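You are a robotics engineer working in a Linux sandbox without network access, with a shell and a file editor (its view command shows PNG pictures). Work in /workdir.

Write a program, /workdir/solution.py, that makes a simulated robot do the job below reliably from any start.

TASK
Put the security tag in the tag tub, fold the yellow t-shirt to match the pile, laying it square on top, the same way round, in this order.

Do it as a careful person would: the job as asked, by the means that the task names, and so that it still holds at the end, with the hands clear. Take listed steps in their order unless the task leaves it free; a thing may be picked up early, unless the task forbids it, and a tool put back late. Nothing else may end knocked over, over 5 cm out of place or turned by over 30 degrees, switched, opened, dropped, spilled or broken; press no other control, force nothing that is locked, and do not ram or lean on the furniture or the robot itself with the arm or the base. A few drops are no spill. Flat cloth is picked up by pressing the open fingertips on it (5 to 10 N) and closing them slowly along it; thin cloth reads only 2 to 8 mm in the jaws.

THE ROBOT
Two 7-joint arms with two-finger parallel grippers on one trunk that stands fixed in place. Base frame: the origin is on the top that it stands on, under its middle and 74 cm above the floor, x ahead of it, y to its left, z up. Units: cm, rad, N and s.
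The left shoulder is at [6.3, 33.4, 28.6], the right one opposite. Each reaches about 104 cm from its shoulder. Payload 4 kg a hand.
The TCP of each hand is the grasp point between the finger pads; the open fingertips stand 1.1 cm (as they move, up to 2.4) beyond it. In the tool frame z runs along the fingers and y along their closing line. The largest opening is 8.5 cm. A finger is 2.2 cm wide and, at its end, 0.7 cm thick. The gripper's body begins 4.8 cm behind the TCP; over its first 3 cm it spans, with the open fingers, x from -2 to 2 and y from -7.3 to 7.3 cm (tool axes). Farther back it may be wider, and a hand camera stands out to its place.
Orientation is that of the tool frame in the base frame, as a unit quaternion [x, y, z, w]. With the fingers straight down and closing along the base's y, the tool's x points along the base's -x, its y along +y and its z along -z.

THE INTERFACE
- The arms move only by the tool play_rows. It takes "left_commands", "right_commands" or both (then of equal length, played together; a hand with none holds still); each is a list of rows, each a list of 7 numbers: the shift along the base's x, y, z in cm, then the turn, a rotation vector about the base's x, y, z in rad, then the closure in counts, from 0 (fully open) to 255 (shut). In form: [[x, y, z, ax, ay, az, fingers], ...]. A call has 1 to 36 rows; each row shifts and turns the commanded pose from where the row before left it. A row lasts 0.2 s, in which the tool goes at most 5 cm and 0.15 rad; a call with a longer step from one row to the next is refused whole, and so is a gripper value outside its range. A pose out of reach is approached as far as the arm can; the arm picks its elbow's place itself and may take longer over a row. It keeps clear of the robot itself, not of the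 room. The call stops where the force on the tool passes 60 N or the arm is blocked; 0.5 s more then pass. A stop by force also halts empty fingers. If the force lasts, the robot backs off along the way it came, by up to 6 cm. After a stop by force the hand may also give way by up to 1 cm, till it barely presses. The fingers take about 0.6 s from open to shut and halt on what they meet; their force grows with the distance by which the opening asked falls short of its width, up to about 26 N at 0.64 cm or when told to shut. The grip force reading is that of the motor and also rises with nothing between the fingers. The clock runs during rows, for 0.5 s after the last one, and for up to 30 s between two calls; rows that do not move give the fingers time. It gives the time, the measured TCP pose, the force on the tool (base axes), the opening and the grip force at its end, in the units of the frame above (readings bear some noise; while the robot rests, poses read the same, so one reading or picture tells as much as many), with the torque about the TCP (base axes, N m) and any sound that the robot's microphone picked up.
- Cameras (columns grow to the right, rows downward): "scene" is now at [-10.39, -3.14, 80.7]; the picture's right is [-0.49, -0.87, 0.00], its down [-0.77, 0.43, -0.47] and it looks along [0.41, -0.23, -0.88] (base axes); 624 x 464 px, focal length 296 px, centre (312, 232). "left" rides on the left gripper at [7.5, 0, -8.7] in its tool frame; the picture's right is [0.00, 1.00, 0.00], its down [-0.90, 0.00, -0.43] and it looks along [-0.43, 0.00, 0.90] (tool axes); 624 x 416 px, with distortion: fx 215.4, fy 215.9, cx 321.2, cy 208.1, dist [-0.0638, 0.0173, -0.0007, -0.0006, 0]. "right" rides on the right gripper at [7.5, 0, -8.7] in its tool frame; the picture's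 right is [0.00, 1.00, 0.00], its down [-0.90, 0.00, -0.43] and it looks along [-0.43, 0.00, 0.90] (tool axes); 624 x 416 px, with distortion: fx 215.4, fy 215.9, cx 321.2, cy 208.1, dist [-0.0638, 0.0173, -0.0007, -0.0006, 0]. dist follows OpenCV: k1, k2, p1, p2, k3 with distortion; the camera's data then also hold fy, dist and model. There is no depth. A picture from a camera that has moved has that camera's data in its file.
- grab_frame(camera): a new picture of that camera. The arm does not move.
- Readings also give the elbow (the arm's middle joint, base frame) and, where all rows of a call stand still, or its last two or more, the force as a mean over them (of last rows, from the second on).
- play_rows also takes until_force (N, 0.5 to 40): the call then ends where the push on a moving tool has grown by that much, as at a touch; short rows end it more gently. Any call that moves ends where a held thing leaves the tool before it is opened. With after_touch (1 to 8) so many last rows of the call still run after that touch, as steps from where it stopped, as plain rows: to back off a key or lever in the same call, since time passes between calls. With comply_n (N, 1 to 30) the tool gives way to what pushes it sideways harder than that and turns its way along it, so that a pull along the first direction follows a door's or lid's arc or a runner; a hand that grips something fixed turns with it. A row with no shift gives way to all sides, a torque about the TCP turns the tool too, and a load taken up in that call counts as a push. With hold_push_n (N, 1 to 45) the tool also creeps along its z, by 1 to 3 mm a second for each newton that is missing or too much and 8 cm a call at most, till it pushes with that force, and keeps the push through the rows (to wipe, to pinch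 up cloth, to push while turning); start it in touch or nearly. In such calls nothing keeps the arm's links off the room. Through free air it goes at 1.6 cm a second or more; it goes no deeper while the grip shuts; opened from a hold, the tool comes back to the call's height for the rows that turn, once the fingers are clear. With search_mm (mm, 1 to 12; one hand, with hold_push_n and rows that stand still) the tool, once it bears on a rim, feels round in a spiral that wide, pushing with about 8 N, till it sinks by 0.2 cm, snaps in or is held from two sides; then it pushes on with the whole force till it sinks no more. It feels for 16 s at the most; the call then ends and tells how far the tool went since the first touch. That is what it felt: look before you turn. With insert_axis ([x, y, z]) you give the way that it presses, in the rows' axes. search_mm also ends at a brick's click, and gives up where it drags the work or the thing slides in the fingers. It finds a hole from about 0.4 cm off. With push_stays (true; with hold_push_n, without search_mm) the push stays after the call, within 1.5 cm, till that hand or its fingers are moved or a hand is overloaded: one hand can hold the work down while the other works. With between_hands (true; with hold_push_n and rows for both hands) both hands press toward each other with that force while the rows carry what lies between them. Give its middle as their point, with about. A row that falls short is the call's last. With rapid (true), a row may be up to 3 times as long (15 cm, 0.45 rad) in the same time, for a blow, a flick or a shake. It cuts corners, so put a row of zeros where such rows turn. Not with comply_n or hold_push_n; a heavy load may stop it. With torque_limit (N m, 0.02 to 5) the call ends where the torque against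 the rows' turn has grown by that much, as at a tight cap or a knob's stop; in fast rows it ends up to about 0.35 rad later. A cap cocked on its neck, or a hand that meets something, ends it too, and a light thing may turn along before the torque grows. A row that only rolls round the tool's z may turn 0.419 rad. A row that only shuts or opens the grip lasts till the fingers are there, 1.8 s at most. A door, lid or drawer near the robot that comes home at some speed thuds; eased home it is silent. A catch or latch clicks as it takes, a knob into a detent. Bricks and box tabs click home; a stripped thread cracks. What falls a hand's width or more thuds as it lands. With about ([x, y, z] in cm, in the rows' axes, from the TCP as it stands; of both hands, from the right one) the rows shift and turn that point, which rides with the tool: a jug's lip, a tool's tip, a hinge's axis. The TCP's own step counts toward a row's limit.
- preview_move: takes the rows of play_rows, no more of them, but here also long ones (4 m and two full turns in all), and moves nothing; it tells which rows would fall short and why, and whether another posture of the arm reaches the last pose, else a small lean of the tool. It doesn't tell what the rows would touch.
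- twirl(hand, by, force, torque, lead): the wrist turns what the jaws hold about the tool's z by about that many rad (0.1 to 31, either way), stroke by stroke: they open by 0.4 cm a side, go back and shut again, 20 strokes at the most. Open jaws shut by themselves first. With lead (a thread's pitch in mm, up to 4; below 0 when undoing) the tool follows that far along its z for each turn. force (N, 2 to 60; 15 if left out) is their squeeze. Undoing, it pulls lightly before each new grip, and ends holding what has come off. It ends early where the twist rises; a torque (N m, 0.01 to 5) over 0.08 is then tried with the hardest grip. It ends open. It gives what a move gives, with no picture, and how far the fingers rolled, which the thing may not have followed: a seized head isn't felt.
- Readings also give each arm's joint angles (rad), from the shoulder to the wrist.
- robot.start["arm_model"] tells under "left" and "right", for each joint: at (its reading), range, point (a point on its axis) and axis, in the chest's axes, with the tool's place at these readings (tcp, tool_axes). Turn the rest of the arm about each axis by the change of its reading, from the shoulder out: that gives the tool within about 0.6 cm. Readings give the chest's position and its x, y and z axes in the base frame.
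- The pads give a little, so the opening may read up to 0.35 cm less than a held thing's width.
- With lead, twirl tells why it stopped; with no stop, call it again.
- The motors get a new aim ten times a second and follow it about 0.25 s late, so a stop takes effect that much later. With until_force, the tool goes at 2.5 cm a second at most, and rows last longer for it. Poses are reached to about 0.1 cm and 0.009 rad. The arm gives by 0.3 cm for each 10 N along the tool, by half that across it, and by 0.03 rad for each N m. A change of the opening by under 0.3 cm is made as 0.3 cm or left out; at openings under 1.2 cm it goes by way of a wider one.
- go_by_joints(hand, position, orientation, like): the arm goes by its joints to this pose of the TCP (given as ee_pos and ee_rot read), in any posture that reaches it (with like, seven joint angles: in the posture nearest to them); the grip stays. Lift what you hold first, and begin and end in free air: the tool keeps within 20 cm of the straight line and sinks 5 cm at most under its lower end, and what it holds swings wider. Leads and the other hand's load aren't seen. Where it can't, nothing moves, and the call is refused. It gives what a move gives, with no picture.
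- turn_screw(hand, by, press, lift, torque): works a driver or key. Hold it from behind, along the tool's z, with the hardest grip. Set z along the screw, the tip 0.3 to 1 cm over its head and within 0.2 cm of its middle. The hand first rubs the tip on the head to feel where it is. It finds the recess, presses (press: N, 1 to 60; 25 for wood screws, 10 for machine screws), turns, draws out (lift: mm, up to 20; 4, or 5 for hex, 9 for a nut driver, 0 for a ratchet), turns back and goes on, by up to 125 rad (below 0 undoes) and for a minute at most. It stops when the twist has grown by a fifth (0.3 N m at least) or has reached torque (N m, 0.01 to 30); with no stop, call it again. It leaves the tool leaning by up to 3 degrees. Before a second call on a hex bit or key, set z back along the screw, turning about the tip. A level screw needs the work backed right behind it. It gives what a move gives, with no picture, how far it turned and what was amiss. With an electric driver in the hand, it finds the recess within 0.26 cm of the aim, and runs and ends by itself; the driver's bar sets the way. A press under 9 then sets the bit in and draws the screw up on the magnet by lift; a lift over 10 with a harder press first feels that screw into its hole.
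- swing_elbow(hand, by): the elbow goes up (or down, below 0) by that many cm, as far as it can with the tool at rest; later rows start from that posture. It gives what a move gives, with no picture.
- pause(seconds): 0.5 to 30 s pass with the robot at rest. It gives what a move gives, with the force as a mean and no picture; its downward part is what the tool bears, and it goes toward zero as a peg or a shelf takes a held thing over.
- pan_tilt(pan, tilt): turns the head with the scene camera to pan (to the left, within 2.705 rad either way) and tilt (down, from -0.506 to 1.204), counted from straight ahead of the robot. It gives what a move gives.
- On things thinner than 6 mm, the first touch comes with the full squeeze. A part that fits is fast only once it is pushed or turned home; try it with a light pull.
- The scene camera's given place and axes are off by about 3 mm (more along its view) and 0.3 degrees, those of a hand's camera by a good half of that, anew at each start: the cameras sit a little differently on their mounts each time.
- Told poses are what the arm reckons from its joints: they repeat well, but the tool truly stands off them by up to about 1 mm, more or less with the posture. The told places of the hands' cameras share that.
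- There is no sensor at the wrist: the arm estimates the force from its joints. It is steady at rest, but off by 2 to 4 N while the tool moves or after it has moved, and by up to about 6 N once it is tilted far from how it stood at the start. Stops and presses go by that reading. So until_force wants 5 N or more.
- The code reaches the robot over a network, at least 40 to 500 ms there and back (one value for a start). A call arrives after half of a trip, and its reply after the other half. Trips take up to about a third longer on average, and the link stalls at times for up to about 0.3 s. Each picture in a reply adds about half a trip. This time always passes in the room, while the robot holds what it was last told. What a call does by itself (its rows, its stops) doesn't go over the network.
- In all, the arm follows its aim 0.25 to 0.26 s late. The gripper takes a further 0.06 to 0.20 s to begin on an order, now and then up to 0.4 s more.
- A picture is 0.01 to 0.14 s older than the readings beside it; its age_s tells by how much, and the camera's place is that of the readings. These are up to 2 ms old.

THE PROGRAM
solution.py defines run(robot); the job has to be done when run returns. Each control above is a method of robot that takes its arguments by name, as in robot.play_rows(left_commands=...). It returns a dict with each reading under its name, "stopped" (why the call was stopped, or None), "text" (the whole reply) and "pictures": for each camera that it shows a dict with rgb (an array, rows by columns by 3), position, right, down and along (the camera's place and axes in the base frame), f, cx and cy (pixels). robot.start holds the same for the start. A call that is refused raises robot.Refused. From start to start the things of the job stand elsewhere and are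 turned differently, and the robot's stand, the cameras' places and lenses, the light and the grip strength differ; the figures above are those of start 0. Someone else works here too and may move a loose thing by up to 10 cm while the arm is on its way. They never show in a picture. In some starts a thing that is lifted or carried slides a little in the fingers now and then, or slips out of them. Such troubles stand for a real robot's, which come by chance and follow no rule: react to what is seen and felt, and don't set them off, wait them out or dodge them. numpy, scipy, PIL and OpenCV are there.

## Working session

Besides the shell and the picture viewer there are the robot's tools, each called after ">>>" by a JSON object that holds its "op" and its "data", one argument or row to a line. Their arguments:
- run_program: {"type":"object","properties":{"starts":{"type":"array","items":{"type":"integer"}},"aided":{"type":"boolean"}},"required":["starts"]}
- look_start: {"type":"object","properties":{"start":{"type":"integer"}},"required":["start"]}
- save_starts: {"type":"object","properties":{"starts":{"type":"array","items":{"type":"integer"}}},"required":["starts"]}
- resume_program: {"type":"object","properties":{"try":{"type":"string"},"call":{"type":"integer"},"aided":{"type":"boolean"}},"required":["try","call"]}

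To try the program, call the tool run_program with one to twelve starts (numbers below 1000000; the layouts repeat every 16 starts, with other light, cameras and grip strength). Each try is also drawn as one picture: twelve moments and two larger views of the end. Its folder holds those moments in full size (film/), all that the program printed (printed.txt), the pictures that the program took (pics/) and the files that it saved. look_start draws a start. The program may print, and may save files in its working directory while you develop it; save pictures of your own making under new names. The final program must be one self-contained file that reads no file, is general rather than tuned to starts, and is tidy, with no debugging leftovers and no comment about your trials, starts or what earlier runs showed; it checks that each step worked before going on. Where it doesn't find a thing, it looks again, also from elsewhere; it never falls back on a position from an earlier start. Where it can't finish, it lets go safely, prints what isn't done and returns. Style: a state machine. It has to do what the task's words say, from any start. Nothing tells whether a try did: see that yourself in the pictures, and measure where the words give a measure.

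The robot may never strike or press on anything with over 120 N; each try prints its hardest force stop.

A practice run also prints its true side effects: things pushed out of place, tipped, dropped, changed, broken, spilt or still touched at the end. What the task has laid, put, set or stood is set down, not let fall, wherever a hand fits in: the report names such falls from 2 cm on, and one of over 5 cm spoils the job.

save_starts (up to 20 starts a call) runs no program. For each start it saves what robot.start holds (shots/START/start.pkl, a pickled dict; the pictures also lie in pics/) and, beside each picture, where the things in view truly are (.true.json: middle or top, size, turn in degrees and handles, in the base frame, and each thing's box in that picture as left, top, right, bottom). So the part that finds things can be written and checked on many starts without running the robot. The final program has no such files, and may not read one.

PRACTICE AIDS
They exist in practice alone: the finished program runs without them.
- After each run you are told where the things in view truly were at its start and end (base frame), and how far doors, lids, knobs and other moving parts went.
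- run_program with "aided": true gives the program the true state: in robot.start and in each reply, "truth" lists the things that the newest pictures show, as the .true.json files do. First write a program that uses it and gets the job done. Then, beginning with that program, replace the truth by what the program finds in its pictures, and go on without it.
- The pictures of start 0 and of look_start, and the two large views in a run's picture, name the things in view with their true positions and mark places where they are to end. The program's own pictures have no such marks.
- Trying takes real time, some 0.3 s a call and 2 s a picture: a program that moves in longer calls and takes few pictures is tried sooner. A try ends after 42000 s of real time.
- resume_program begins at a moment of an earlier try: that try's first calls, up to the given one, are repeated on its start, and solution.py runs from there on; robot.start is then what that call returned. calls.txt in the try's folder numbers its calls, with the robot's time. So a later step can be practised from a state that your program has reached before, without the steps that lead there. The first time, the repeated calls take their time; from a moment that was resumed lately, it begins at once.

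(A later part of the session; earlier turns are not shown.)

```bash
cd /workdir; cat src/b_see.py
```

```text
# ---------------------------------------------------------------- seeing

CELL = 0.2
CELLS = np.stack(np.meshgrid(np.arange(-16, 72, CELL), np.arange(-86, 86, CELL), indexing='ij'), -1)


def disc(radius):
    return cv2.getStructuringElement(cv2.MORPH_ELLIPSE, (2 * round(radius / CELL) + 1,) * 2)


def grown(mask, radius):
    return cv2.dilate(mask.astype(np.uint8), disc(radius)) > 0


def opened(mask, radius):
    return cv2.morphologyEx(mask.astype(np.uint8), cv2.MORPH_OPEN, disc(radius)) > 0


def closed(mask, radius):
    return cv2.morphologyEx(mask.astype(np.uint8), cv2.MORPH_CLOSE, disc(radius)) > 0


def area(mask):
    return np.count_nonzero(mask) * CELL ** 2


def filled(mask, convex=False):
    outlines = cv2.findContours(mask.astype(np.uint8), cv2.RETR_EXTERNAL, cv2.CHAIN_APPROX_SIMPLE)[0]
    if convex and outlines:
        outlines = [cv2.convexHull(np.vstack(outlines))]
    return cv2.drawContours(np.zeros(mask.shape, np.uint8), outlines, -1, 1, cv2.FILLED) > 0


def blobs(mask, smallest, largest=np.inf):
    """The connected parts of a mask whose area lies in a range, the biggest first."""
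    _, labels, stats, _ = cv2.connectedComponentsWithStats(mask.astype(np.uint8))
    areas = stats[:, cv2.CC_STAT_AREA] * CELL ** 2
    return [labels == i for i in np.argsort(-areas) if i and smallest <= areas[i] <= largest]


def near(centre, radius):
    return norm(CELLS - np.asarray(centre)[:2]) <= radius


class View:
    """A picture cast onto a level plane, sorted into the colours of the things."""

    def __init__(self, picture, height=0.0):
        self.picture, self.height = picture, height
        self.eye = np.array(picture['position'], float)
        rays = np.dstack([CELLS, np.full(CELLS.shape[:2], height)]) - self.eye
        depth = rays @ np.array(picture['along'])
        x, y = (rays @ np.array(picture[axis]) / np.maximum(depth, 1.0) for axis in ('right', 'down'))
        k1, k2, p1, p2, k3 = picture.get('dist', (0, 0, 0, 0, 0))
        square = np.minimum(x * x + y * y, 6.0)
        gain = 1 + k1 * square + k2 * square ** 2 + k3 * square ** 3
        x, y = (x * gain + 2 * p1 * x * y + p2 * (square + 2 * x * x),
                y * gain + 2 * p2 * x * y + p1 * (square + 2 * y * y))
        columns = (picture['cx'] + picture['f'] * x - 0.5).astype(np.float32)
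        rows = (picture['cy'] + picture.get('fy', picture['f']) * y - 0.5).astype(np.float32)
        rgb = cv2.GaussianBlur(np.asarray(picture['rgb'], np.float32), (3, 3), 0.6)
        self.rgb = cv2.remap(rgb, columns, rows, cv2.INTER_LINEAR) * (depth > 1.0)[..., None]
        red, green, blue = np.moveaxis(self.rgb, -1, 0) + 1.0
        self.lit = self.rgb.max(-1) > 35
        self.bright = red
        self.blueness = np.log(blue / red)
        self.red = self.lit & (green < 0.6 * red) & (blue < 0.6 * red)
        self.yellow = self.lit & (blue < 0.52 * red) & (green >= 0.6 * red) & (green < 1.1 * red)
        bluish = self.lit & (self.blueness > -0.05) & (CELLS[..., 0] > 0) & (CELLS[..., 0] < 38)
        self.table_blue = np.median(self.blueness[bluish]) if bluish.any() else 0.15
        self.table = self.lit & (self.blueness > self.table_blue - 0.11)

    def on_table(self, blob):
        """The share of a blob's surroundings that is table."""
        return self.table[grown(blob, 2.0) & ~filled(grown(blob, 1.0))].mean()

    def print_on(self, blob):
        """The blue print that a yellow blob shows."""
        return filled(blob) & self.lit & (self.blueness > 0.1)

    def lowered(self, points, z):
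        """Where points that are seen on this plane lie if their height is z."""
        return self.eye[:2] + (points - self.eye[:2]) * (self.eye[2] - z) / (self.eye[2] - self.height)


@dataclass
class Box:
    centre: np.ndarray
    yaw: float
    misfit: float


def silhouette(view, shape, pose):
    """Where the corners of an upright thing at (x, y, yaw) are seen."""
    half, height = shape
    corners = np.vstack([half, np.array(half) * (1, -1)])
    foot = pose[:2] + corners @ np.array([unit(pose[2]), unit(pose[2] + 90)])
    eye = view.eye
    return np.vstack([eye[:2] + (foot - eye[:2]) * (eye[2] - view.height) / (eye[2] - z) for z in (0, height)])


def fit_box(view, blob, shape, yaws=range(0, 180, 30)):
    """The place at which an upright thing of that shape gives the outline of the blob."""
    ways = unit(np.arange(0, 360, 10))
    seen = (CELLS[blob] @ ways.T).max(0)

    def misfit(pose):
        return (silhouette(view, shape, pose) @ ways.T).max(0) - seen

    middle = view.lowered(CELLS[blob].mean(0), shape[1] / 2)
    best = min((least_squares(misfit, [*middle, yaw], loss='soft_l1', f_scale=0.5, x_scale=[1, 1, 10])
                for yaw in yaws), key=lambda fit: fit.cost)
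    return Box(best.x[:2], wrap(best.x[2]), float(np.sqrt(np.mean(best.fun ** 2))))


def best_of(boxes):
    return min((box for box in boxes if box is not None), key=lambda box: box.misfit, default=None)


def find_tub(view):
    shapes = [filled(blob, convex=True) for blob in blobs(closed(view.red, 0.6), 30, 600)]
    return best_of(fit_box(view, shape, TUB_SHAPE) for shape in shapes if view.on_table(shape) > 0.3)


def white_on_table(view):
    """What is both brighter and less blue than the table round it."""
    small = cv2.resize(view.bright, None, fx=0.2, fy=0.2, interpolation=cv2.INTER_AREA)
    level = cv2.resize(cv2.medianBlur(np.clip(small, 0, 255).astype(np.uint8), 13), view.bright.shape[::-1])
    pale = (view.blueness < view.table_blue - 0.07) & (view.blueness > -0.45)
    return pale & (view.bright > 1.22 * level) & ~grown(view.red | view.yellow, 0.5)


def find_tag(view, within=None):
    """The white blob that is most like the tag: of its outline, bright, and with table all round it."""
    boxes = []
    for blob in blobs(closed(white_on_table(view), 0.4), 6, 45):
        if within is None or within[blob].any():
            contrast = view.bright[blob].mean() / view.bright[grown(blob, 2.0) & ~grown(blob, 1.0)].mean()
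            box = fit_box(view, blob, TAG_SHAPE)
            box.misfit += 2 * (1 - view.on_table(blob)) + 2 * excess(1.5 - contrast)
            boxes.append(box)
    return best_of(box for box in boxes if box.misfit < 1.6)


def tub_holds_tag(view):
    for blob in blobs(closed(view.red, 0.6), 30, 600):
        inside = ~grown(~filled(blob, convex=True), 0.8)
        level = np.median(view.bright[blob])
        if blobs(opened(inside & (view.blueness > -0.45) & (view.bright > 0.7 * level), 0.5), 3.5, 40):
            return True
    return False


def garments(view, without=False):
    """The yellow things on the table."""
    return [blob for blob in blobs(opened(closed(view.yellow, 0.4) & ~np.asarray(without), 0.4), 60)
            if view.on_table(blob) > 0.25]


def find_pile(view, height=PILE_TOP):
    """The pile, with its yaw toward the collar, which lies opposite the print."""
    boxes, shape = [], (PILE_SHAPE[0], height)
    for blob in garments(view):
        mark = view.print_on(blob)
        if area(mark) > 6:
            box = fit_box(view, blob, shape)
            away = box.centre - view.lowered(CELLS[mark].mean(0), height)
            boxes.append(fit_box(view, blob, shape, heading(away) + np.array([-20, 0, 20])))
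    return best_of(boxes)


def find_shirt(view, pile):
    """The biggest yellow thing on the table other than the pile."""
    cells = np.round((silhouette(view, PILE_SHAPE, (*pile.centre, pile.yaw)) - CELLS[0, 0]) / CELL)
    covered = cv2.fillConvexPoly(np.zeros(CELLS.shape[:2], np.uint8), cv2.convexHull(np.int32(cells[:, ::-1])), 1)
    return next((filled(blob) for blob in garments(view, grown(covered, 1.4))), None)


def find_ends(shirt):
    """The narrow ends that stick out of a heap, the longest first, each as (tip, heading inward)."""
    core = opened(shirt, 4.4)
    depth = cv2.distanceTransform((~core).astype(np.uint8), cv2.DIST_L2, 5) * CELL
    ends = []
    for lobe in blobs(shirt & (depth > 0.5), 1.5):
        points, longest = CELLS[lobe], depth[lobe].max()
        outer = points[depth[lobe] > 0.6 * longest].mean(0)
        inward = heading(CELLS[shirt & near(outer, 6.0)].mean(0) - outer)
        behind = np.percentile((points - outer) @ unit(inward), 2)
        ends.append((longest * np.sqrt(area(lobe)), outer + behind * unit(inward), inward))
    return [end[1:] for end in sorted(ends, key=lambda end: -end[0])]


def front_edge(view, y):
    """How far ahead the table ends, or the end of the view."""
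    band = np.abs(CELLS[0, :, 1] - y) < 25
    clear = view.lit & ~grown(view.yellow | view.red, 1.0)
    profile = np.ma.median(np.ma.masked_array(view.blueness, ~clear)[:, band], axis=1).filled(view.table_blue)
    reach = round(2.0 / CELL)
    fall = np.convolve(profile, [-1] * reach + [1] * reach, 'same') / reach
    xs = CELLS[:, 0, 0]
    fall[(xs < 30) | (xs > xs[-1] - 3)] = 0
    return xs[np.argmax(fall)] if fall.max() > 0.06 else xs[-1]


class Outline:
    """A shirt that lies with its collar toward +x or -x: `down` runs from the collar, `across` from the middle."""

    def __init__(self, mask, way):
        points = CELLS[mask]
        self.way = way
        along, across = points[:, 0] * way, points[:, 1]
        self.middle = np.median(across)
        self.collar = np.percentile(along[np.abs(across - self.middle) < 7], 99.7)
        self.down, self.across = self.collar - along, across - self.middle

    def spot(self, across, down):
        return np.array([self.way * (self.collar - down), self.middle + across])

    def side(self, side, first, last):
        """How far the cloth mostly reaches to one side between two levels."""
        return np.median([(side * self.across)[np.abs(self.down - level) < 0.3].max(initial=0.0)
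                          for level in np.linspace(first, last, 5)])

    def top(self, across):
        """The level at which the cloth begins."""
        return self.down[np.abs(self.across - across) < 0.8].min(initial=50.0)

    def bottom(self, across):
        """The level at which the cloth ends."""
        return self.down[np.abs(self.across - across) < 0.8].max(initial=0.0)
```

```bash
cd /workdir; cat -n src/c_job.py | sed -n 1,330p
```

```text
     1	# ---------------------------------------------------------------- the job
     2	
     3	class Job:
     4	    """A state machine: each state does one step, checks it and names the next state."""
     5	
     6	    TRIES = 5                   # of any one state
     7	    RESTART = {'take_tag': 'survey', 'place_tag': 'survey', 'take_other_sleeve': 'take_sleeve', 'spread': 'take_sleeve',
     8	               'lay_flat': 'take_sleeve', 'lay_halved': 'take_sleeve', 'lay_on_pile': 'take_sleeve'}
     9	    CHEST = 22.2                # from the collar to the fold at the waist
    10	    HEM_DOWN = 4.2              # how far below the collar the pinches on the hem are put down
    11	    FOLD = 9.2                  # from the shirt's middle to its folded side
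    12	    SIDE_OPENING = 5.0          # of the pinches on that side
    13	    SPLAY = (6.0, 6.0)          # how far the hands at the collar and at the waist lean apart in them
    14	    FAR_YAW = 0.0
    15	    SIDE_LEAN = (30.0, 38.0)    # of the near and the far hand over the pile
    16	    TOUCH = 3.0                 # where the free sleeve comes down, inward from the pile's middle
    17	    FINISH = 6.0                # where the pinches come down
    18	
    19	    def __init__(self, robot):
    20	        self.robot, self.arms = robot, Arms(robot)
    21	        self.tries = Counter()
    22	        self.tag = self.tub = self.pile = self.home = None
    23	        self.pile_height, self.lane_y = PILE_TOP, 0.0
    24	        self.scene_shifts = []
    25	        self.head_tag = self.head_tub = self.tag_hand = None
    26	        self.decoys = np.zeros(CELLS.shape[:2], bool)
    27	        self.setbacks = Counter()
    28	        self.tag_done = self.shirt_done = False
    29	
    30	    def run(self):
    31	        state = 'survey'
    32	        while state:
    33	            self.tries[state] += 1
    34	            if self.tries[state] > self.TRIES:
    35	                state = self.give_up(state)
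    36	                continue
    37	            try:
    38	                state = getattr(self, state)()
    39	            except (Trouble, self.robot.Refused) as trouble:
    40	                print(f'{state}: {trouble}')
    41	                state = self.recover(state)
    42	        self.report()
    43	
    44	    # -------- helpers
    45	
    46	    def scene(self, height=0.5):
    47	        """The head camera's view, shifted to agree with the hand cameras."""
    48	        picture = dict(self.arms.call('grab_frame', camera='scene')['pictures']['scene'])
    49	        if self.scene_shifts:
    50	            picture['position'] = np.array(picture['position']) + (*np.mean(self.scene_shifts, 0), 0)
    51	        return View(picture, height)
    52	
    53	    def compare(self, from_head, from_hand):
    54	        if from_head and from_head.misfit < 0.7 and norm(from_hand.centre - from_head.centre) < 1.8:
    55	            self.scene_shifts.append(from_hand.centre - from_head.centre)
    56	
    57	    def park(self, *hands):
    58	        """Takes empty hands out of the camera's way, to the sides."""
    59	        self.arms.travel({hand: To((40, 58 * SIDE[hand], 28), yaw=195 if hand == 'left' else 165, lean=(0, 0))
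    60	                          for hand in hands or HANDS})
    61	
    62	    def look_at(self, hand, spot, height=0.0, distance=40.0):
    63	        """The view of a hand's camera onto a spot, past the fingers, from the side away from the shoulder."""
    64	        bearing = np.clip(heading(spot - SHOULDER[hand][:2]), -55, 55)
    65	        leans = -np.array([0, 5, -5, 10, -10, 15, -20, 20, -30, 25, 30, 35, 40])[:, None] * unit(bearing)
    66	        tips = np.array([*spot, height]) - orientation(bearing + 180, leans).apply(
    67	            CAMERA + distance * np.array([-0.21, 0, 0.98]))
    68	        best = np.argmin([strain(hand, tip, lean[None], roomy=True)[0] for tip, lean in zip(tips, leans)])
    69	        self.arms.travel({hand: To(tips[best], yaw=bearing + 180, lean=leans[best])})
    70	        return self.arms.look(hand, height)
    71	
    72	    def pinch(self, grips, opening=5.0):
    73	        """Presses the open fingertips on the cloth and shuts them along it. grips: hand -> (xy, yaw, lean)."""
    74	        approach, closing = {}, {}
    75	        for hand, (spot, yaw, wish) in grips.items():
    76	            lean = reachable_lean(hand, (*spot, 0), wish, stiff=yaw + 90)
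    77	            axis = finger_axis(lean)
    78	            rest = np.array([*spot, 1.1 * abs(axis[:2] @ unit(yaw)) - 0.05])
    79	            skew = abs(axis[:2] @ unit(yaw + 90))
    80	
    81	            def at(width, lift=0.0):
    82	                return rest + axis * shortening(width) + (0, 0, lift + skew * (width / 2 + 0.7))
    83	
    84	            approach[hand] = To(at(opening), z=15, yaw=yaw, lean=lean, opening=opening)
    85	            closing[hand] = [To(at(opening, 2.5), lean=lean, exact=True), To(at(opening, 1.0), exact=True),
    86	                             To(at(opening), exact=True)]
    87	            for i, width in enumerate(np.linspace(opening, 0, 6)[1:]):
    88	                wiggle = (*(0.06 * (-1) ** i * unit(yaw)), 0)
    89	                closing[hand].append(To(at(width) + wiggle, opening=width, exact=True))
    90	            closing[hand].append(To(by=(0, 0, 0.15), exact=True))
    91	        self.arms.travel(approach)
    92	        self.arms.move(closing, least=[1, 1, 2, 1, 1, 1, 1, 1, 2])
    93	        return self.holding(*grips)
    94	
    95	    def holding(self, *hands):
    96	        return all(self.arms.state[hand][6] == 255 and self.arms.opening(hand) > 0.09 for hand in hands or HANDS)
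    97	
    98	    def let_go(self, ways):
    99	        """Opens the pinches and draws the fingers off the cloth. ways: hand -> level step to take meanwhile."""
   100	        paths = {}
   101	        for hand, way in ways.items():
   102	            lean = self.arms.lean(hand)
   103	            back = -finger_axis(lean)
   104	            paths[hand] = [To(by=(*(0.3 * way), 0.3), opening=2.8, exact=True),
   105	                           To(by=1.8 * back + (*way, 0), exact=True),
   106	                           To(by=3.5 * back + (*way, 3.5), exact=True)]
   107	        self.arms.move(paths, least=[3, 2, 2])
   108	
   109	    def abreast(self, y, half, *points):
   110	        """Paths for both hands, side by side about the line y. points: (x, z, lean forward)."""
   111	        return {hand: [To((x, y + SIDE[hand] * half, z), yaw=180 - 90 * SIDE[hand], lean=(lean, 0))
   112	                       for x, z, lean in points] for hand in HANDS}
   113	
   114	    def shirt(self, view):
   115	        mask = find_shirt(view, self.pile)
   116	        if mask is None:
   117	            raise Trouble('the shirt is not to be seen')
   118	        return mask
   119	
   120	    # -------- finding the things
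   121	
   122	    def lookouts(self, first='left'):
   123	        """Views of the table from the hands, one after the other."""
   124	        for x, y in ((20, 55), (18, 15), (36, 30), (4, 55)):
   125	            for hand in (first, OTHER[first]):
   126	                yield self.look_at(hand, np.array([x, y * SIDE[hand]]), distance=46)
   127	                self.park(hand)
   128	
   129	    def survey(self):
   130	        """Finds the tag and the tub."""
   131	        self.park()
   132	        self.arms.call('pan_tilt', pan=0.0, tilt=1.15)
   133	        scene = self.scene(0.0)
   134	        self.edge = front_edge(scene, 0.0)
   135	        self.tag = self.head_tag = find_tag(scene, ~self.decoys)
   136	        self.tub = self.head_tub = find_tub(scene)
   137	        if not self.tag and self.tub and tub_holds_tag(scene):
   138	            return 'check_tag'
   139	        views = self.lookouts()
   140	        while not (self.tag and self.tub and self.tub.misfit < 2):
   141	            view = next(views, None)
   142	            if view is None:
   143	                break
   144	            self.tag = self.tag or find_tag(view, ~self.decoys)
   145	            self.tub = best_of([self.tub, find_tub(view)])
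   146	        if not self.tub:
   147	            return 'survey'
   148	        self.park()
   149	        return 'take_tag' if self.tag else 'check_tag'
   150	
   151	    # -------- the tag
   152	
   153	    def plan_tag(self, hand, about=None):
   154	        """Cost, yaw, lean and opening of the best grip on the tag: by its sides, or else by its ends."""
   155	        plans = []
   156	        for turn, extra, opening in ((0, 0, 5.0), (180, 0, 5.0), (90, 35, 8.2), (270, 35, 8.2)):
   157	            if about is None or abs(wrap(self.tag.yaw + turn - about)) <= 45:
   158	                cost, yaw, lean = plan_grip(hand, (*self.tag.centre, 0.5), [self.tag.yaw + turn],
   159	                                            [(self.tub.centre, 7.0, TUB_SHAPE[1])])
   160	                plans.append((cost + extra, yaw, lean, opening))
   161	        return min(plans, key=lambda plan: plan[0])
   162	
   163	    def plan_tub(self, hand):
   164	        return plan_grip(hand, (*self.tub.centre, 1.5), self.tub.yaw + np.arange(0, 360, 45))
   165	
   166	    def take_tag(self):
   167	        """Grips the tag low on its sides."""
   168	        hand = self.tag_hand = min(HANDS, key=lambda h: self.plan_tag(h)[0] + self.plan_tub(h)[0] + self.setbacks[h])
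   169	        self.setbacks[hand] += 25
   170	        for _ in range(4):
   171	            _, yaw, lean, opening = self.plan_tag(hand)
   172	            self.arms.travel({hand: To(self.tag.centre - 6 * finger_axis(lean)[:2], z=15, yaw=yaw, lean=lean,
   173	                                       opening=opening)})
   174	            seen = find_tag(self.arms.look(hand), near(self.tag.centre, 14))
   175	            if seen is None:
   176	                self.decoys = near(self.tag.centre, 4)
   177	                return 'survey'
   178	            moved, self.tag = norm(seen.centre - self.tag.centre), seen
   179	            if moved < 2.5:
   180	                break
   181	        self.compare(self.head_tag, self.tag)
   182	        _, yaw, lean, opening = self.plan_tag(hand, self.arms.yaw(hand))
   183	        axis = finger_axis(lean)
   184	
   185	        def at(width):
   186	            lowest = 1.1 * abs(axis[:2] @ unit(yaw)) + (width / 2 + 0.7) * abs(axis[:2] @ unit(yaw + 90))
   187	            return np.array([*(self.tag.centre + 0.6 * axis[:2]), 0.25 + lowest]) + axis * shortening(width)
   188	
   189	        self.arms.go(hand, To(at(opening) - 3 * axis + (0, 0, 3), yaw=yaw, lean=lean, opening=opening, exact=True),
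   190	                     To(at(opening), exact=True), To(at(opening - 1.8), opening=opening - 1.8, exact=True),
   191	                     To(exact=True), To(opening=0, exact=True), To(exact=True), least=[1, 3, 3, 1, 2, 2])
   192	        self.tag_width = self.arms.opening(hand)
   193	        if not 1.2 < self.tag_width < 6.2:
   194	            self.arms.go(hand, To(opening=opening, exact=True), To(z=15), least=[3, 1])
   195	            return 'survey'
   196	        self.arms.go(hand, To(by=-3 * axis + (0, 0, 3), exact=True), To(z=15))
   197	        return 'place_tag'
   198	
   199	    def place_tag(self):
   200	        """Lowers the tag till it touches the tub's bottom, and lets go."""
   201	        hand = self.tag_hand
   202	        for _ in range(4):
   203	            _, yaw, lean = self.plan_tub(hand)
   204	            self.arms.travel({hand: To(self.tub.centre, z=17, yaw=yaw, lean=lean)})
   205	            if self.arms.opening(hand) < 1.0:
   206	                return 'survey'
   207	            seen = find_tub(self.arms.look(hand))
   208	            if seen is None or seen.misfit > 1.5:
   209	                seen = best_of([seen, find_tub(self.look_at(hand, self.tub.centre)), find_tub(self.scene(0.0))])
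   210	            if seen is None:
   211	                raise Trouble('the tub is not to be seen')
   212	            moved, self.tub = norm(seen.centre - self.tub.centre), seen
   213	            if moved < 2.5 and norm(self.arms.tip(hand)[:2] - seen.centre) < 3:
   214	                break
   215	        else:
   216	            return 'place_tag'
   217	        self.compare(self.head_tub, self.tub)
   218	        axis = finger_axis(lean)
   219	        tip = np.array([*(self.tub.centre + 2.2 * axis[:2]), 0.8])
   220	        out = axis / axis[2] * (0.5, 0.5, 1)
   221	        self.arms.go(hand, To(tip + 7 * out, lean=lean, exact=True), To(tip, z=4.0, exact=True))
   222	        self.arms.go(hand, To(tip, exact=True), step=0.5, until_force=7)
   223	        self.arms.go(hand, To(by=(0, 0, 0.3), opening=self.tag_width + 1.4, exact=True),
   224	                     To(by=8 * out, exact=True), To(z=19), least=[4, 3, 1])
   225	        return 'check_tag'
   226	
   227	    def check_tag(self):
   228	        """Looks into the tub."""
   229	        hand = self.tag_hand or min(HANDS, key=lambda h: self.plan_tub(h)[0])
   230	        above = norm(self.arms.tip(hand)[:2] - self.tub.centre) < 6
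   231	        self.tag_done = ((above and tub_holds_tag(self.arms.look(hand)))
   232	                         or tub_holds_tag(self.look_at(hand, self.tub.centre, distance=32)))
   233	        self.park(hand)
   234	        return 'plan_lane' if self.tag_done else 'survey'
   235	
   236	    # -------- the pile
   237	
   238	    def look_at_pile(self):
   239	        """Measures the pile from above."""
   240	        for distance in (42, 48, 54):
   241	            seen = find_pile(self.look_at(self.near, self.pile.centre, distance=distance), self.pile_height)
   242	            if seen and seen.misfit < 1.5:
   243	                moved, self.pile = norm(seen.centre - self.pile.centre), seen
   244	                if seen.misfit < 0.9 and moved < 6:
   245	                    return
   246	        print('the pile is not clearly to be seen')
   247	
   248	    def plan_lane(self):
   249	        """Chooses the strip of table between tub and pile in which the shirt is laid out."""
   250	        self.pile = find_pile(self.scene(0.0))
   251	        views = self.lookouts('left' if self.tub.centre[1] < 0 else 'right')
   252	        while not (self.pile and self.pile.misfit < 0.9):
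   253	            view = next(views, None)
   254	            if view is None:
   255	                return 'plan_lane'
   256	            self.pile = find_pile(view)
   257	        side = np.sign(self.pile.centre[1] - self.tub.centre[1])
   258	        self.near, self.far = HANDS if side > 0 else HANDS[::-1]
   259	        self.collar = np.sign(unit(self.pile.yaw)[0])
   260	        self.first = 'right' if self.collar > 0 else 'left'
   261	        self.land_x = min(self.edge - 10.0, 50.0) if self.collar > 0 else min(self.edge - 1.0, 43.0)
   262	        tub_x, tub_y = self.tub.centre * (1, side)
   263	        self.lane_y = side * max(tub_y + 29.0, -2.0)
   264	        self.fold_y = side * max(tub_y + np.interp(self.land_x - tub_x, (20, 26), (29, 26)), -2.0)
   265	        if side * (self.pile.centre[1] - self.lane_y) < 31:
   266	            self.bring_pile((self.pile.centre[0], self.lane_y + 34 * side))
   267	        self.park()
   268	        return 'take_sleeve'
   269	
   270	    def push_pile(self, way, distance, slant):
   271	        """Slides the pile squarely, with the open fingertips against its lowest shirt."""
   272	        hand, way, distance = self.near, way * np.sign(distance), abs(distance)
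   273	        half = (PILE_LENGTH if abs(way @ unit(self.pile.yaw)) > 0.7 else PILE_WIDTH) / 2
   274	        touch = self.pile.centre - (half + 1.1) * way
   275	        yaw = easier_yaw(hand, (*(touch + way * distance / 2), 1), heading(way), slant * way)
   276	
   277	        def at(travel, lift=0.0):
   278	            spot = touch + travel * way
   279	            lean = reachable_lean(hand, (*spot, 1), slant * way, stiff=heading(way))
   280	            axis = finger_axis(lean)[:2]
   281	            lowest = 3.7 * abs(axis @ unit(yaw + 90)) + 1.1 * abs(axis @ way)
   282	            return To(np.array([*spot, lowest + lift + 0.6]) + shortening(6.0) * finger_axis(lean) - (0, 0, 0.1),
   283	                      yaw=yaw, lean=lean, opening=6.0, exact=True)
   284	
   285	        self.arms.travel({hand: at(-4.5, 15)})
   286	        self.arms.go(hand, at(-4.5, 6), at(-3.5))
   287	        travels = np.linspace(-1.5, distance, int(distance // 3) + 2)
   288	        self.arms.go(hand, *(at(travel) for travel in travels), step=1.5)
   289	        self.pile.centre = self.pile.centre + distance * way
   290	        with suppress(Trouble):
   291	            self.arms.go(hand, at(distance - 3.5))
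   292	        self.arms.go(hand, at(distance - 4.5, 8), To(z=16))
   293	
   294	    def slide_pile(self, goal, headings, slant):
   295	        """Pushes the pile toward a goal along one heading after the other."""
   296	        for way in unit(np.array(headings)):
   297	            distance = (goal - self.pile.centre) @ way
   298	            if abs(distance) > 2.0:
   299	                self.push_pile(way, distance, slant)
   300	                self.look_at_pile()
   301	
   302	    def bring_pile(self, goal):
   303	        self.look_at_pile()
   304	        self.home = self.home or Box(self.pile.centre.copy(), self.pile.yaw, 0.0)
   305	        self.slide_pile(goal, (0, 90), 6.0)
   306	
   307	    def fetch_pile(self):
   308	        """Slides the pile next to the shirt, where both hands reach it."""
   309	        self.bring_pile((31.0, self.fold_y + 33.5 * SIDE[self.near]))
   310	        self.park(self.near)
   311	        return 'take_side'
   312	
   313	    def return_pile(self):
   314	        """Slides the pile back to where it lay."""
   315	        if self.home:
   316	            self.slide_pile(self.home.centre, self.home.yaw + np.array([90, 0]), 38.0)
   317	            if norm(self.home.centre - self.pile.centre) > 2.9:
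   318	                return 'return_pile'
   319	        return 'finish'
   320	
   321	    # -------- spreading the shirt
   322	
   323	    def take_sleeve(self):
   324	        """Pinches the cuff that sticks out of the heap."""
   325	        hand = self.first
   326	        ends = find_ends(self.shirt(self.scene()))
   327	        if not ends:
   328	            return 'take_sleeve'
   329	        tip, inward = ends[0]
   330	        spot = tip + 1.2 * unit(inward)
```

```bash
cd /workdir; cat -n src/c_job.py | sed -n 330,600p
```

```text
   330	        spot = tip + 1.2 * unit(inward)
   331	        self.turn = wrap(self.trailing() + 85 - inward)
   332	        wanted = 195 + wrap(2 * (inward + 15 + self.turn - 195)) / 2 - self.turn
   333	        plans = [plan_grip(hand, (*spot, 0.5), [wanted + slack]) for slack in range(-45, 46, 15)]
   334	        _, yaw, lean = min(plans, key=lambda plan: plan[0] + 0.6 * abs(plan[1] - wanted))
   335	        if self.pinch({hand: (spot, yaw, lean)}):
   336	            return 'take_other_sleeve'
   337	        self.let_go({hand: -unit(inward)})
   338	        self.park(hand)
   339	        return 'take_sleeve'
   340	
   341	    def trailing(self):
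   342	        """The heading from the hand that holds the first sleeve toward the other one."""
   343	        return -90.0 * SIDE[self.first]
   344	
   345	    def take_other_sleeve(self):
   346	        """Hangs the shirt by its cuff, trails it on the table and pinches the cuff at the far end."""
   347	        hand, other, side = self.first, OTHER[self.first], SIDE[self.first]
   348	        x, y = 30.0, self.lane_y
   349	        start = self.arms.tip(hand)
   350	        self.arms.go(hand, To(start + (max(18 - start[0], 0) / 2 + 2, 0, 22)),
   351	                     To((x, y - 13 * side, 49.5), yaw=self.arms.yaw(hand) + self.turn, lean=(0, 0)), To(),
   352	                     least=[5, 7, 5])
   353	        if not self.holding(hand):
   354	            raise Trouble('the sleeve slipped')
   355	        self.arms.go(hand, *(To((x, y + across * side, z)) for across, z in ((-13, 44), (-5, 39.5), (5, 33.5), (17, 22.5))),
   356	                     step=3.5)
   357	        mask = self.shirt(self.scene())
   358	        points = CELLS[mask]
   359	        reach = points @ unit(self.trailing())
   360	        outer = points[reach > reach.max() - 1.5].mean(0)
   361	        inward = heading(CELLS[mask & near(outer, 5.0)].mean(0) - outer)
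   362	        spot = outer + 0.8 * unit(inward)
   363	        yaw = easier_yaw(other, (*spot, 0), inward)
   364	        if self.pinch({other: (spot, yaw, (0, 0))}):
   365	            self.turn = wrap(self.trailing() + 180 - inward)
   366	            return 'spread'
   367	        self.let_go({other: -unit(inward)})
   368	        self.park(other)
   369	        self.turn = 0.0
   370	        return 'take_other_sleeve'
   371	
   372	    def spread(self):
   373	        """Stretches the shirt between its cuffs and lays it down, hem first."""
   374	        first, second = self.first, OTHER[self.first]
   375	        lifts = {first: 0.0, second: 6.5}
   376	        hem_x = min(self.edge - 2.0, 41.0)
   377	
   378	        def both(*points):
   379	            return {hand: [To((hem_x - down, self.lane_y + SIDE[hand] * half, z + share * lifts[hand]), lean=(0, 0))
   380	                           for down, z, half, share in points] for hand in HANDS}
   381	
   382	        paths = both((-1.5, 33.5, 20, 1), (-1.5, 33.5, 20, 1))
   383	        for hand, z, half, turn in ((first, 31, 17, 0.0), (second, 20, 14, self.turn)):
   384	            paths[hand].insert(0, To((31, self.lane_y + SIDE[hand] * half, z), lean=(0, 0)))
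   385	            yaw = self.arms.yaw(hand) + (turn if hand == second else -90)
   386	            middle = middle_yaw(hand, paths[hand][1].at, np.zeros(2))
   387	            paths[hand][1].yaw = middle + np.clip(wrap(yaw - middle), -100, 100)
   388	        self.arms.move(paths, step=4, least=[1, 1, 3])
   389	        if not self.holding():
   390	            raise Trouble('a sleeve slipped')
   391	        self.arms.move(both((-0.5, 27.5, 20, 1), (4.5, 23, 20, 1), (13, 18.5, 20, 1), (19, 13, 19, 0.8),
   392	                            (21, 6.5, 16, 0.4), (21.5, 1.5, 14, 0)), step=3.5)
   393	        self.let_go({hand: 0.5 * SIDE[hand] * ACROSS for hand in HANDS})
   394	        self.park()
   395	        return 'take_hem'
   396	
   397	    def take_hem(self):
   398	        """Pinches both corners of the hem."""
   399	        points = CELLS[self.shirt(self.scene())]
   400	        corners = {}
   401	        for hand in HANDS:
   402	            score = points @ (1.0, 0.8 * SIDE[hand])
   403	            corners[hand] = points[score > score.max() - 0.3].mean(0)
   404	        hem = corners['left'] - corners['right']
   405	        if not 25 < norm(hem) < 35:
   406	            return 'take_sleeve'
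   407	        along = hem / norm(hem)
   408	        outward = np.array([along[1], -along[0]])
   409	        self.half = norm(hem) / 2 - 1.3
   410	        grips = {hand: (corners[hand] - 1.4 * SIDE[hand] * along - 0.8 * outward,
   411	                        heading(SIDE[hand] * along), (0, 0)) for hand in HANDS}
   412	        if self.pinch(grips):
   413	            return 'lay_flat'
   414	        self.let_go({hand: outward for hand in HANDS})
   415	        self.park()
   416	        return 'take_hem'
   417	
   418	    def lay_flat(self):
   419	        """Hangs the shirt by its hem and lays it down, collar first and away from the robot.
   420	
   421	        For a pile with its collar that way the shirt now lies face up, at full length. For the other
   422	        kind it lies face down, and the hem is put back on it, to be turned under in the next step.
   423	        """
   424	        def both(*points):
   425	            return self.abreast(self.fold_y, self.half, *((self.land_x - down, z, lean) for down, z, lean in points))
   426	
   427	        behind = self.land_x - self.arms.tip('left')[0] + 11
   428	        self.arms.move(both((behind, 12, 0), (behind + 2, 32, 0), (9, 44, 0), (-3, 44, 0), (-3, 44, 0)), step=4,
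   429	                       least=[1, 1, 1, 1, 3])
   430	        if not self.holding():
   431	            raise Trouble('the hem slipped')
   432	        landing = (0, 42, 0), (2, 40.5, 0), (22, 20.5, -12)
   433	        if self.collar > 0:
   434	            end = min(39.0, self.land_x - 15.0)
   435	            self.arms.move(both(*landing, (end - 1, 9, -20), (end, 2, -20)), step=[1.8, 1.8, 1.8, 2.4, 3])
   436	        else:
   437	            self.arms.move(both(*landing, (24, 17, -22)), step=1.8)
   438	            end = self.land_x - Outline(self.shirt(self.scene()), 1).collar + self.HEM_DOWN
   439	            self.arms.move(both((0.6 * 24 + 0.4 * end, 13.5, -22), (0.2 * 24 + 0.8 * end, 7, -22), (end, 2, -22)),
   440	                           step=2.4)
   441	        self.let_go({hand: np.zeros(2) for hand in HANDS})
   442	        self.park()
   443	        return 'take_waist'
   444	
   445	    # -------- folding
   446	
   447	    def take_waist(self):
   448	        """Pinches both side edges at the waist."""
   449	        view = self.scene()
   450	        mask = self.shirt(view)
   451	        if (area(view.print_on(mask)) > 6) != (self.collar > 0):
   452	            raise Trouble('the shirt lies the wrong way up')
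   453	        outline = Outline(mask, 1)
   454	        grips = {}
   455	        for hand in HANDS:
   456	            down = self.CHEST if self.collar > 0 else outline.bottom(12.5 * SIDE[hand]) - 0.6
   457	            out = outline.side(SIDE[hand], down - 2.5, down)
   458	            grips[hand] = (outline.spot(SIDE[hand] * (out - 1.4), down), 180 - 90 * SIDE[hand], (0, 0))
   459	        self.half = norm(grips['left'][0] - grips['right'][0]) / 2 + 0.1
   460	        if self.pinch(grips, opening=4.5):
   461	            return 'lay_halved'
   462	        self.let_go({hand: SIDE[hand] * ACROSS for hand in HANDS})
   463	        self.park()
   464	        return 'take_waist'
   465	
   466	    def lay_halved(self):
   467	        """Hangs the shirt by its waist and lays it down doubled, chest up, with its collar as the pile's."""
   468	        waist = 26.0 if self.collar > 0 else min(self.edge - 0.7, 42.0)
   469	        rest, final = (0, 8) if self.collar > 0 else (-24, -18)
   470	
   471	        def both(*points):
   472	            return self.abreast(self.fold_y, self.half, *points)
   473	
   474	        start, x = self.arms.tip('left')[0], waist + 24.0 * self.collar
   475	        self.arms.move(both((start + 2, 8, rest / 2), ((start + x) / 2 + 2, 21, rest), (x, 25.5, rest), (x, 25.5, rest)),
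   476	                       step=4, least=[1, 1, 2, 3])
   477	        if not self.holding():
   478	            raise Trouble('the waist slipped')
   479	        self.arms.move(both(*((waist + up * self.collar, z, rest + share * (final - rest)) for up, z, share in
   480	                              ((23, 22, 0), (20, 19, 0), (9, 9, 0.6), (4, 4, 1), (1.5, 1.8, 1)))), step=2.2)
   481	        self.let_go({hand: np.zeros(2) for hand in HANDS})
   482	        self.park()
   483	        return 'fetch_pile'
   484	
   485	    def take_side(self):
   486	        """Pinches the doubled shirt at both ends of the line along which its side is to be folded."""
   487	        outline = Outline(self.shirt(self.scene()), self.collar)
   488	        length = outline.bottom(0.0)
   489	        middle = (outline.side(1, length - 3.5, length - 1) - outline.side(-1, length - 3.5, length - 1)) / 2
   490	        away = -SIDE[self.near]
   491	        across = middle + away * self.FOLD
   492	        top = np.clip(outline.top(middle + away * 13.5), 2.3, 4.5) + 1.6
   493	        downs = top, outline.bottom(across) - 1.9
   494	        print(f'halved: length {length:.1f} middle {middle:.1f} tail {outline.top(middle + away * 13.5):.1f}')
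   495	        hands = (self.far, self.near) if self.collar > 0 else (self.near, self.far)
   496	        self.holds, grips = {}, {}
   497	        for hand, down, splay, end in zip(hands, downs, self.SPLAY, (1, -1)):
   498	            yaw = 180.0 if hand == self.near else self.FAR_YAW
   499	            self.holds[hand] = (length / 2 - down, yaw, -end * splay)
   500	            grips[hand] = (outline.spot(across, down), yaw, (-end * splay * self.collar, 0))
   501	        if self.pinch(grips, opening=self.SIDE_OPENING):
   502	            return 'lay_on_pile'
   503	        self.let_go({hand: np.zeros(2) for hand in HANDS})
   504	        self.park()
   505	        return 'take_side'
   506	
   507	    def carry(self, points, **settings):
   508	        """Moves the two side pinches together. points: (middle, z, the collar's way, share of the full lean)."""
   509	        paths = {hand: [] for hand in HANDS}
   510	        for middle, z, collar, share in points:
   511	            turn = wrap(heading(collar * self.collar))
   512	            outward = unit(turn + 90 * SIDE[self.near])
   513	            for hand, (along, yaw, splay) in self.holds.items():
   514	                tip = np.array([*(middle + (along + 0.1 * np.sign(along)) * collar), z])
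   515	                wish = share * self.SIDE_LEAN[hand == self.far] * outward + splay * collar
   516	                lean = reachable_lean(hand, tip, wish, stiff=turn)
   517	                paths[hand].append(To(tip, yaw=yaw + turn, lean=lean, exact=True))
   518	        self.arms.move(paths, **settings)
   519	
   520	    def lay_on_pile(self):
   521	        """Hangs the shirt by its side, lays the other side on the pile and rolls the chest over it."""
   522	        collar, level = unit(self.pile.yaw), np.array([self.collar, 0.0])
   523	        outward = unit(heading(collar * self.collar) + 90 * SIDE[self.near])
   524	        start = self.arms.tip(self.near)[:2] - self.holds[self.near][0] * level
   525	
   526	        def over(*points):
   527	            return [(self.pile.centre - inward * outward, PILE_TOP + z, collar, 1.0) for inward, z in points]
   528	
   529	        touch, end = self.TOUCH, self.FINISH
   530	        above, = over((touch + 2.5, 32))
   531	        rise = [(start + share * (above[0] - start), z, level, lean)
   532	                for share, z, lean in ((0.06, 8, 0.1), (0.2, 20, 0.4), (0.55, 35, 0.8))]
   533	        self.carry([*rise, above, above], step=3.6, least=[1, 1, 1, 5, 4])
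   534	        if not self.holding():
   535	            raise Trouble('the side slipped')
   536	        self.carry(over((touch + 2, 29.8), (touch - 1, 26.8), (touch - 7, 21), (-10, 15.3), (-10, 13.8)), step=2.2)
   537	        self.carry(over(*((-10 + share * (end + 10), z) for share, z in ((0.3, 11), (0.6, 7.6), (0.85, 4.2), (1, 2.2)))),
   538	                   step=2.0)
   539	        self.let_go({hand: 0.3 * np.sign(along) * collar for hand, (along, _, _) in self.holds.items()})
   540	        self.pile_height = PILE_TOP + 2.6
   541	        self.arms.move({self.near: [To(by=(-1, 0, 8), exact=True)],
   542	                        self.far: [To(by=(4, 0, 8), exact=True), To((45, -15 * SIDE[self.near], 28), lean=(0, 0))]})
   543	        self.park(self.far)
   544	        return 'inspect'
   545	
   546	    def inspect(self):
   547	        """Measures the folded shirt from above."""
   548	        self.look_at(self.near, self.pile.centre, self.pile_height, distance=34)
   549	        self.shirt_done = True
   550	        return 'return_pile'
   551	
   552	    # -------- ending
   553	
   554	    def put_down(self):
   555	        """Lowers whatever the hands hold onto the table and lets go."""
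   556	        full = [hand for hand in HANDS if self.holding(hand)]
   557	        try:
   558	            if full:
   559	                high = {hand: self.arms.tip(hand)[2] > 12 for hand in full}
   560	                self.arms.move({hand: [To((30, self.lane_y + 10 * SIDE[hand] * (len(full) - 1)) if high[hand] else None),
   561	                                       To(z=2.0, lean=(0, 0))] for hand in full}, step=3)
   562	        finally:
   563	            self.arms.move({hand: [To(opening=5.0, exact=True), To(by=(0, 0, 5), exact=True)] for hand in HANDS},
   564	                           least=[3, 1])
   565	        self.park()
   566	
   567	    def recover(self, state):
   568	        """Puts down what is held and names the state with which to begin again."""
   569	        if state == 'place_tag' and self.holding(self.tag_hand):
   570	            return state
   571	        try:
   572	            self.put_down()
   573	        except (Trouble, self.robot.Refused) as trouble:
   574	            print(f'putting down: {trouble}')
   575	        return self.RESTART.get(state, state)
   576	
   577	    def give_up(self, state):
   578	        print(f'{state}: no success in {self.TRIES} tries')
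   579	        if state == 'finish':
   580	            return None
   581	        self.recover('finish')
   582	        return 'finish' if state == 'return_pile' else 'return_pile'
   583	
   584	    def finish(self):
   585	        self.park()
   586	
   587	    def report(self):
   588	        if not self.tag_done:
   589	            print('Not done: the tag is not in the tub.')
   590	        if not self.shirt_done:
   591	            print('Not done: the shirt does not lie neatly folded on the pile.')
   592	
   593	
   594	def run(robot):
   595	    Job(robot).run()
```

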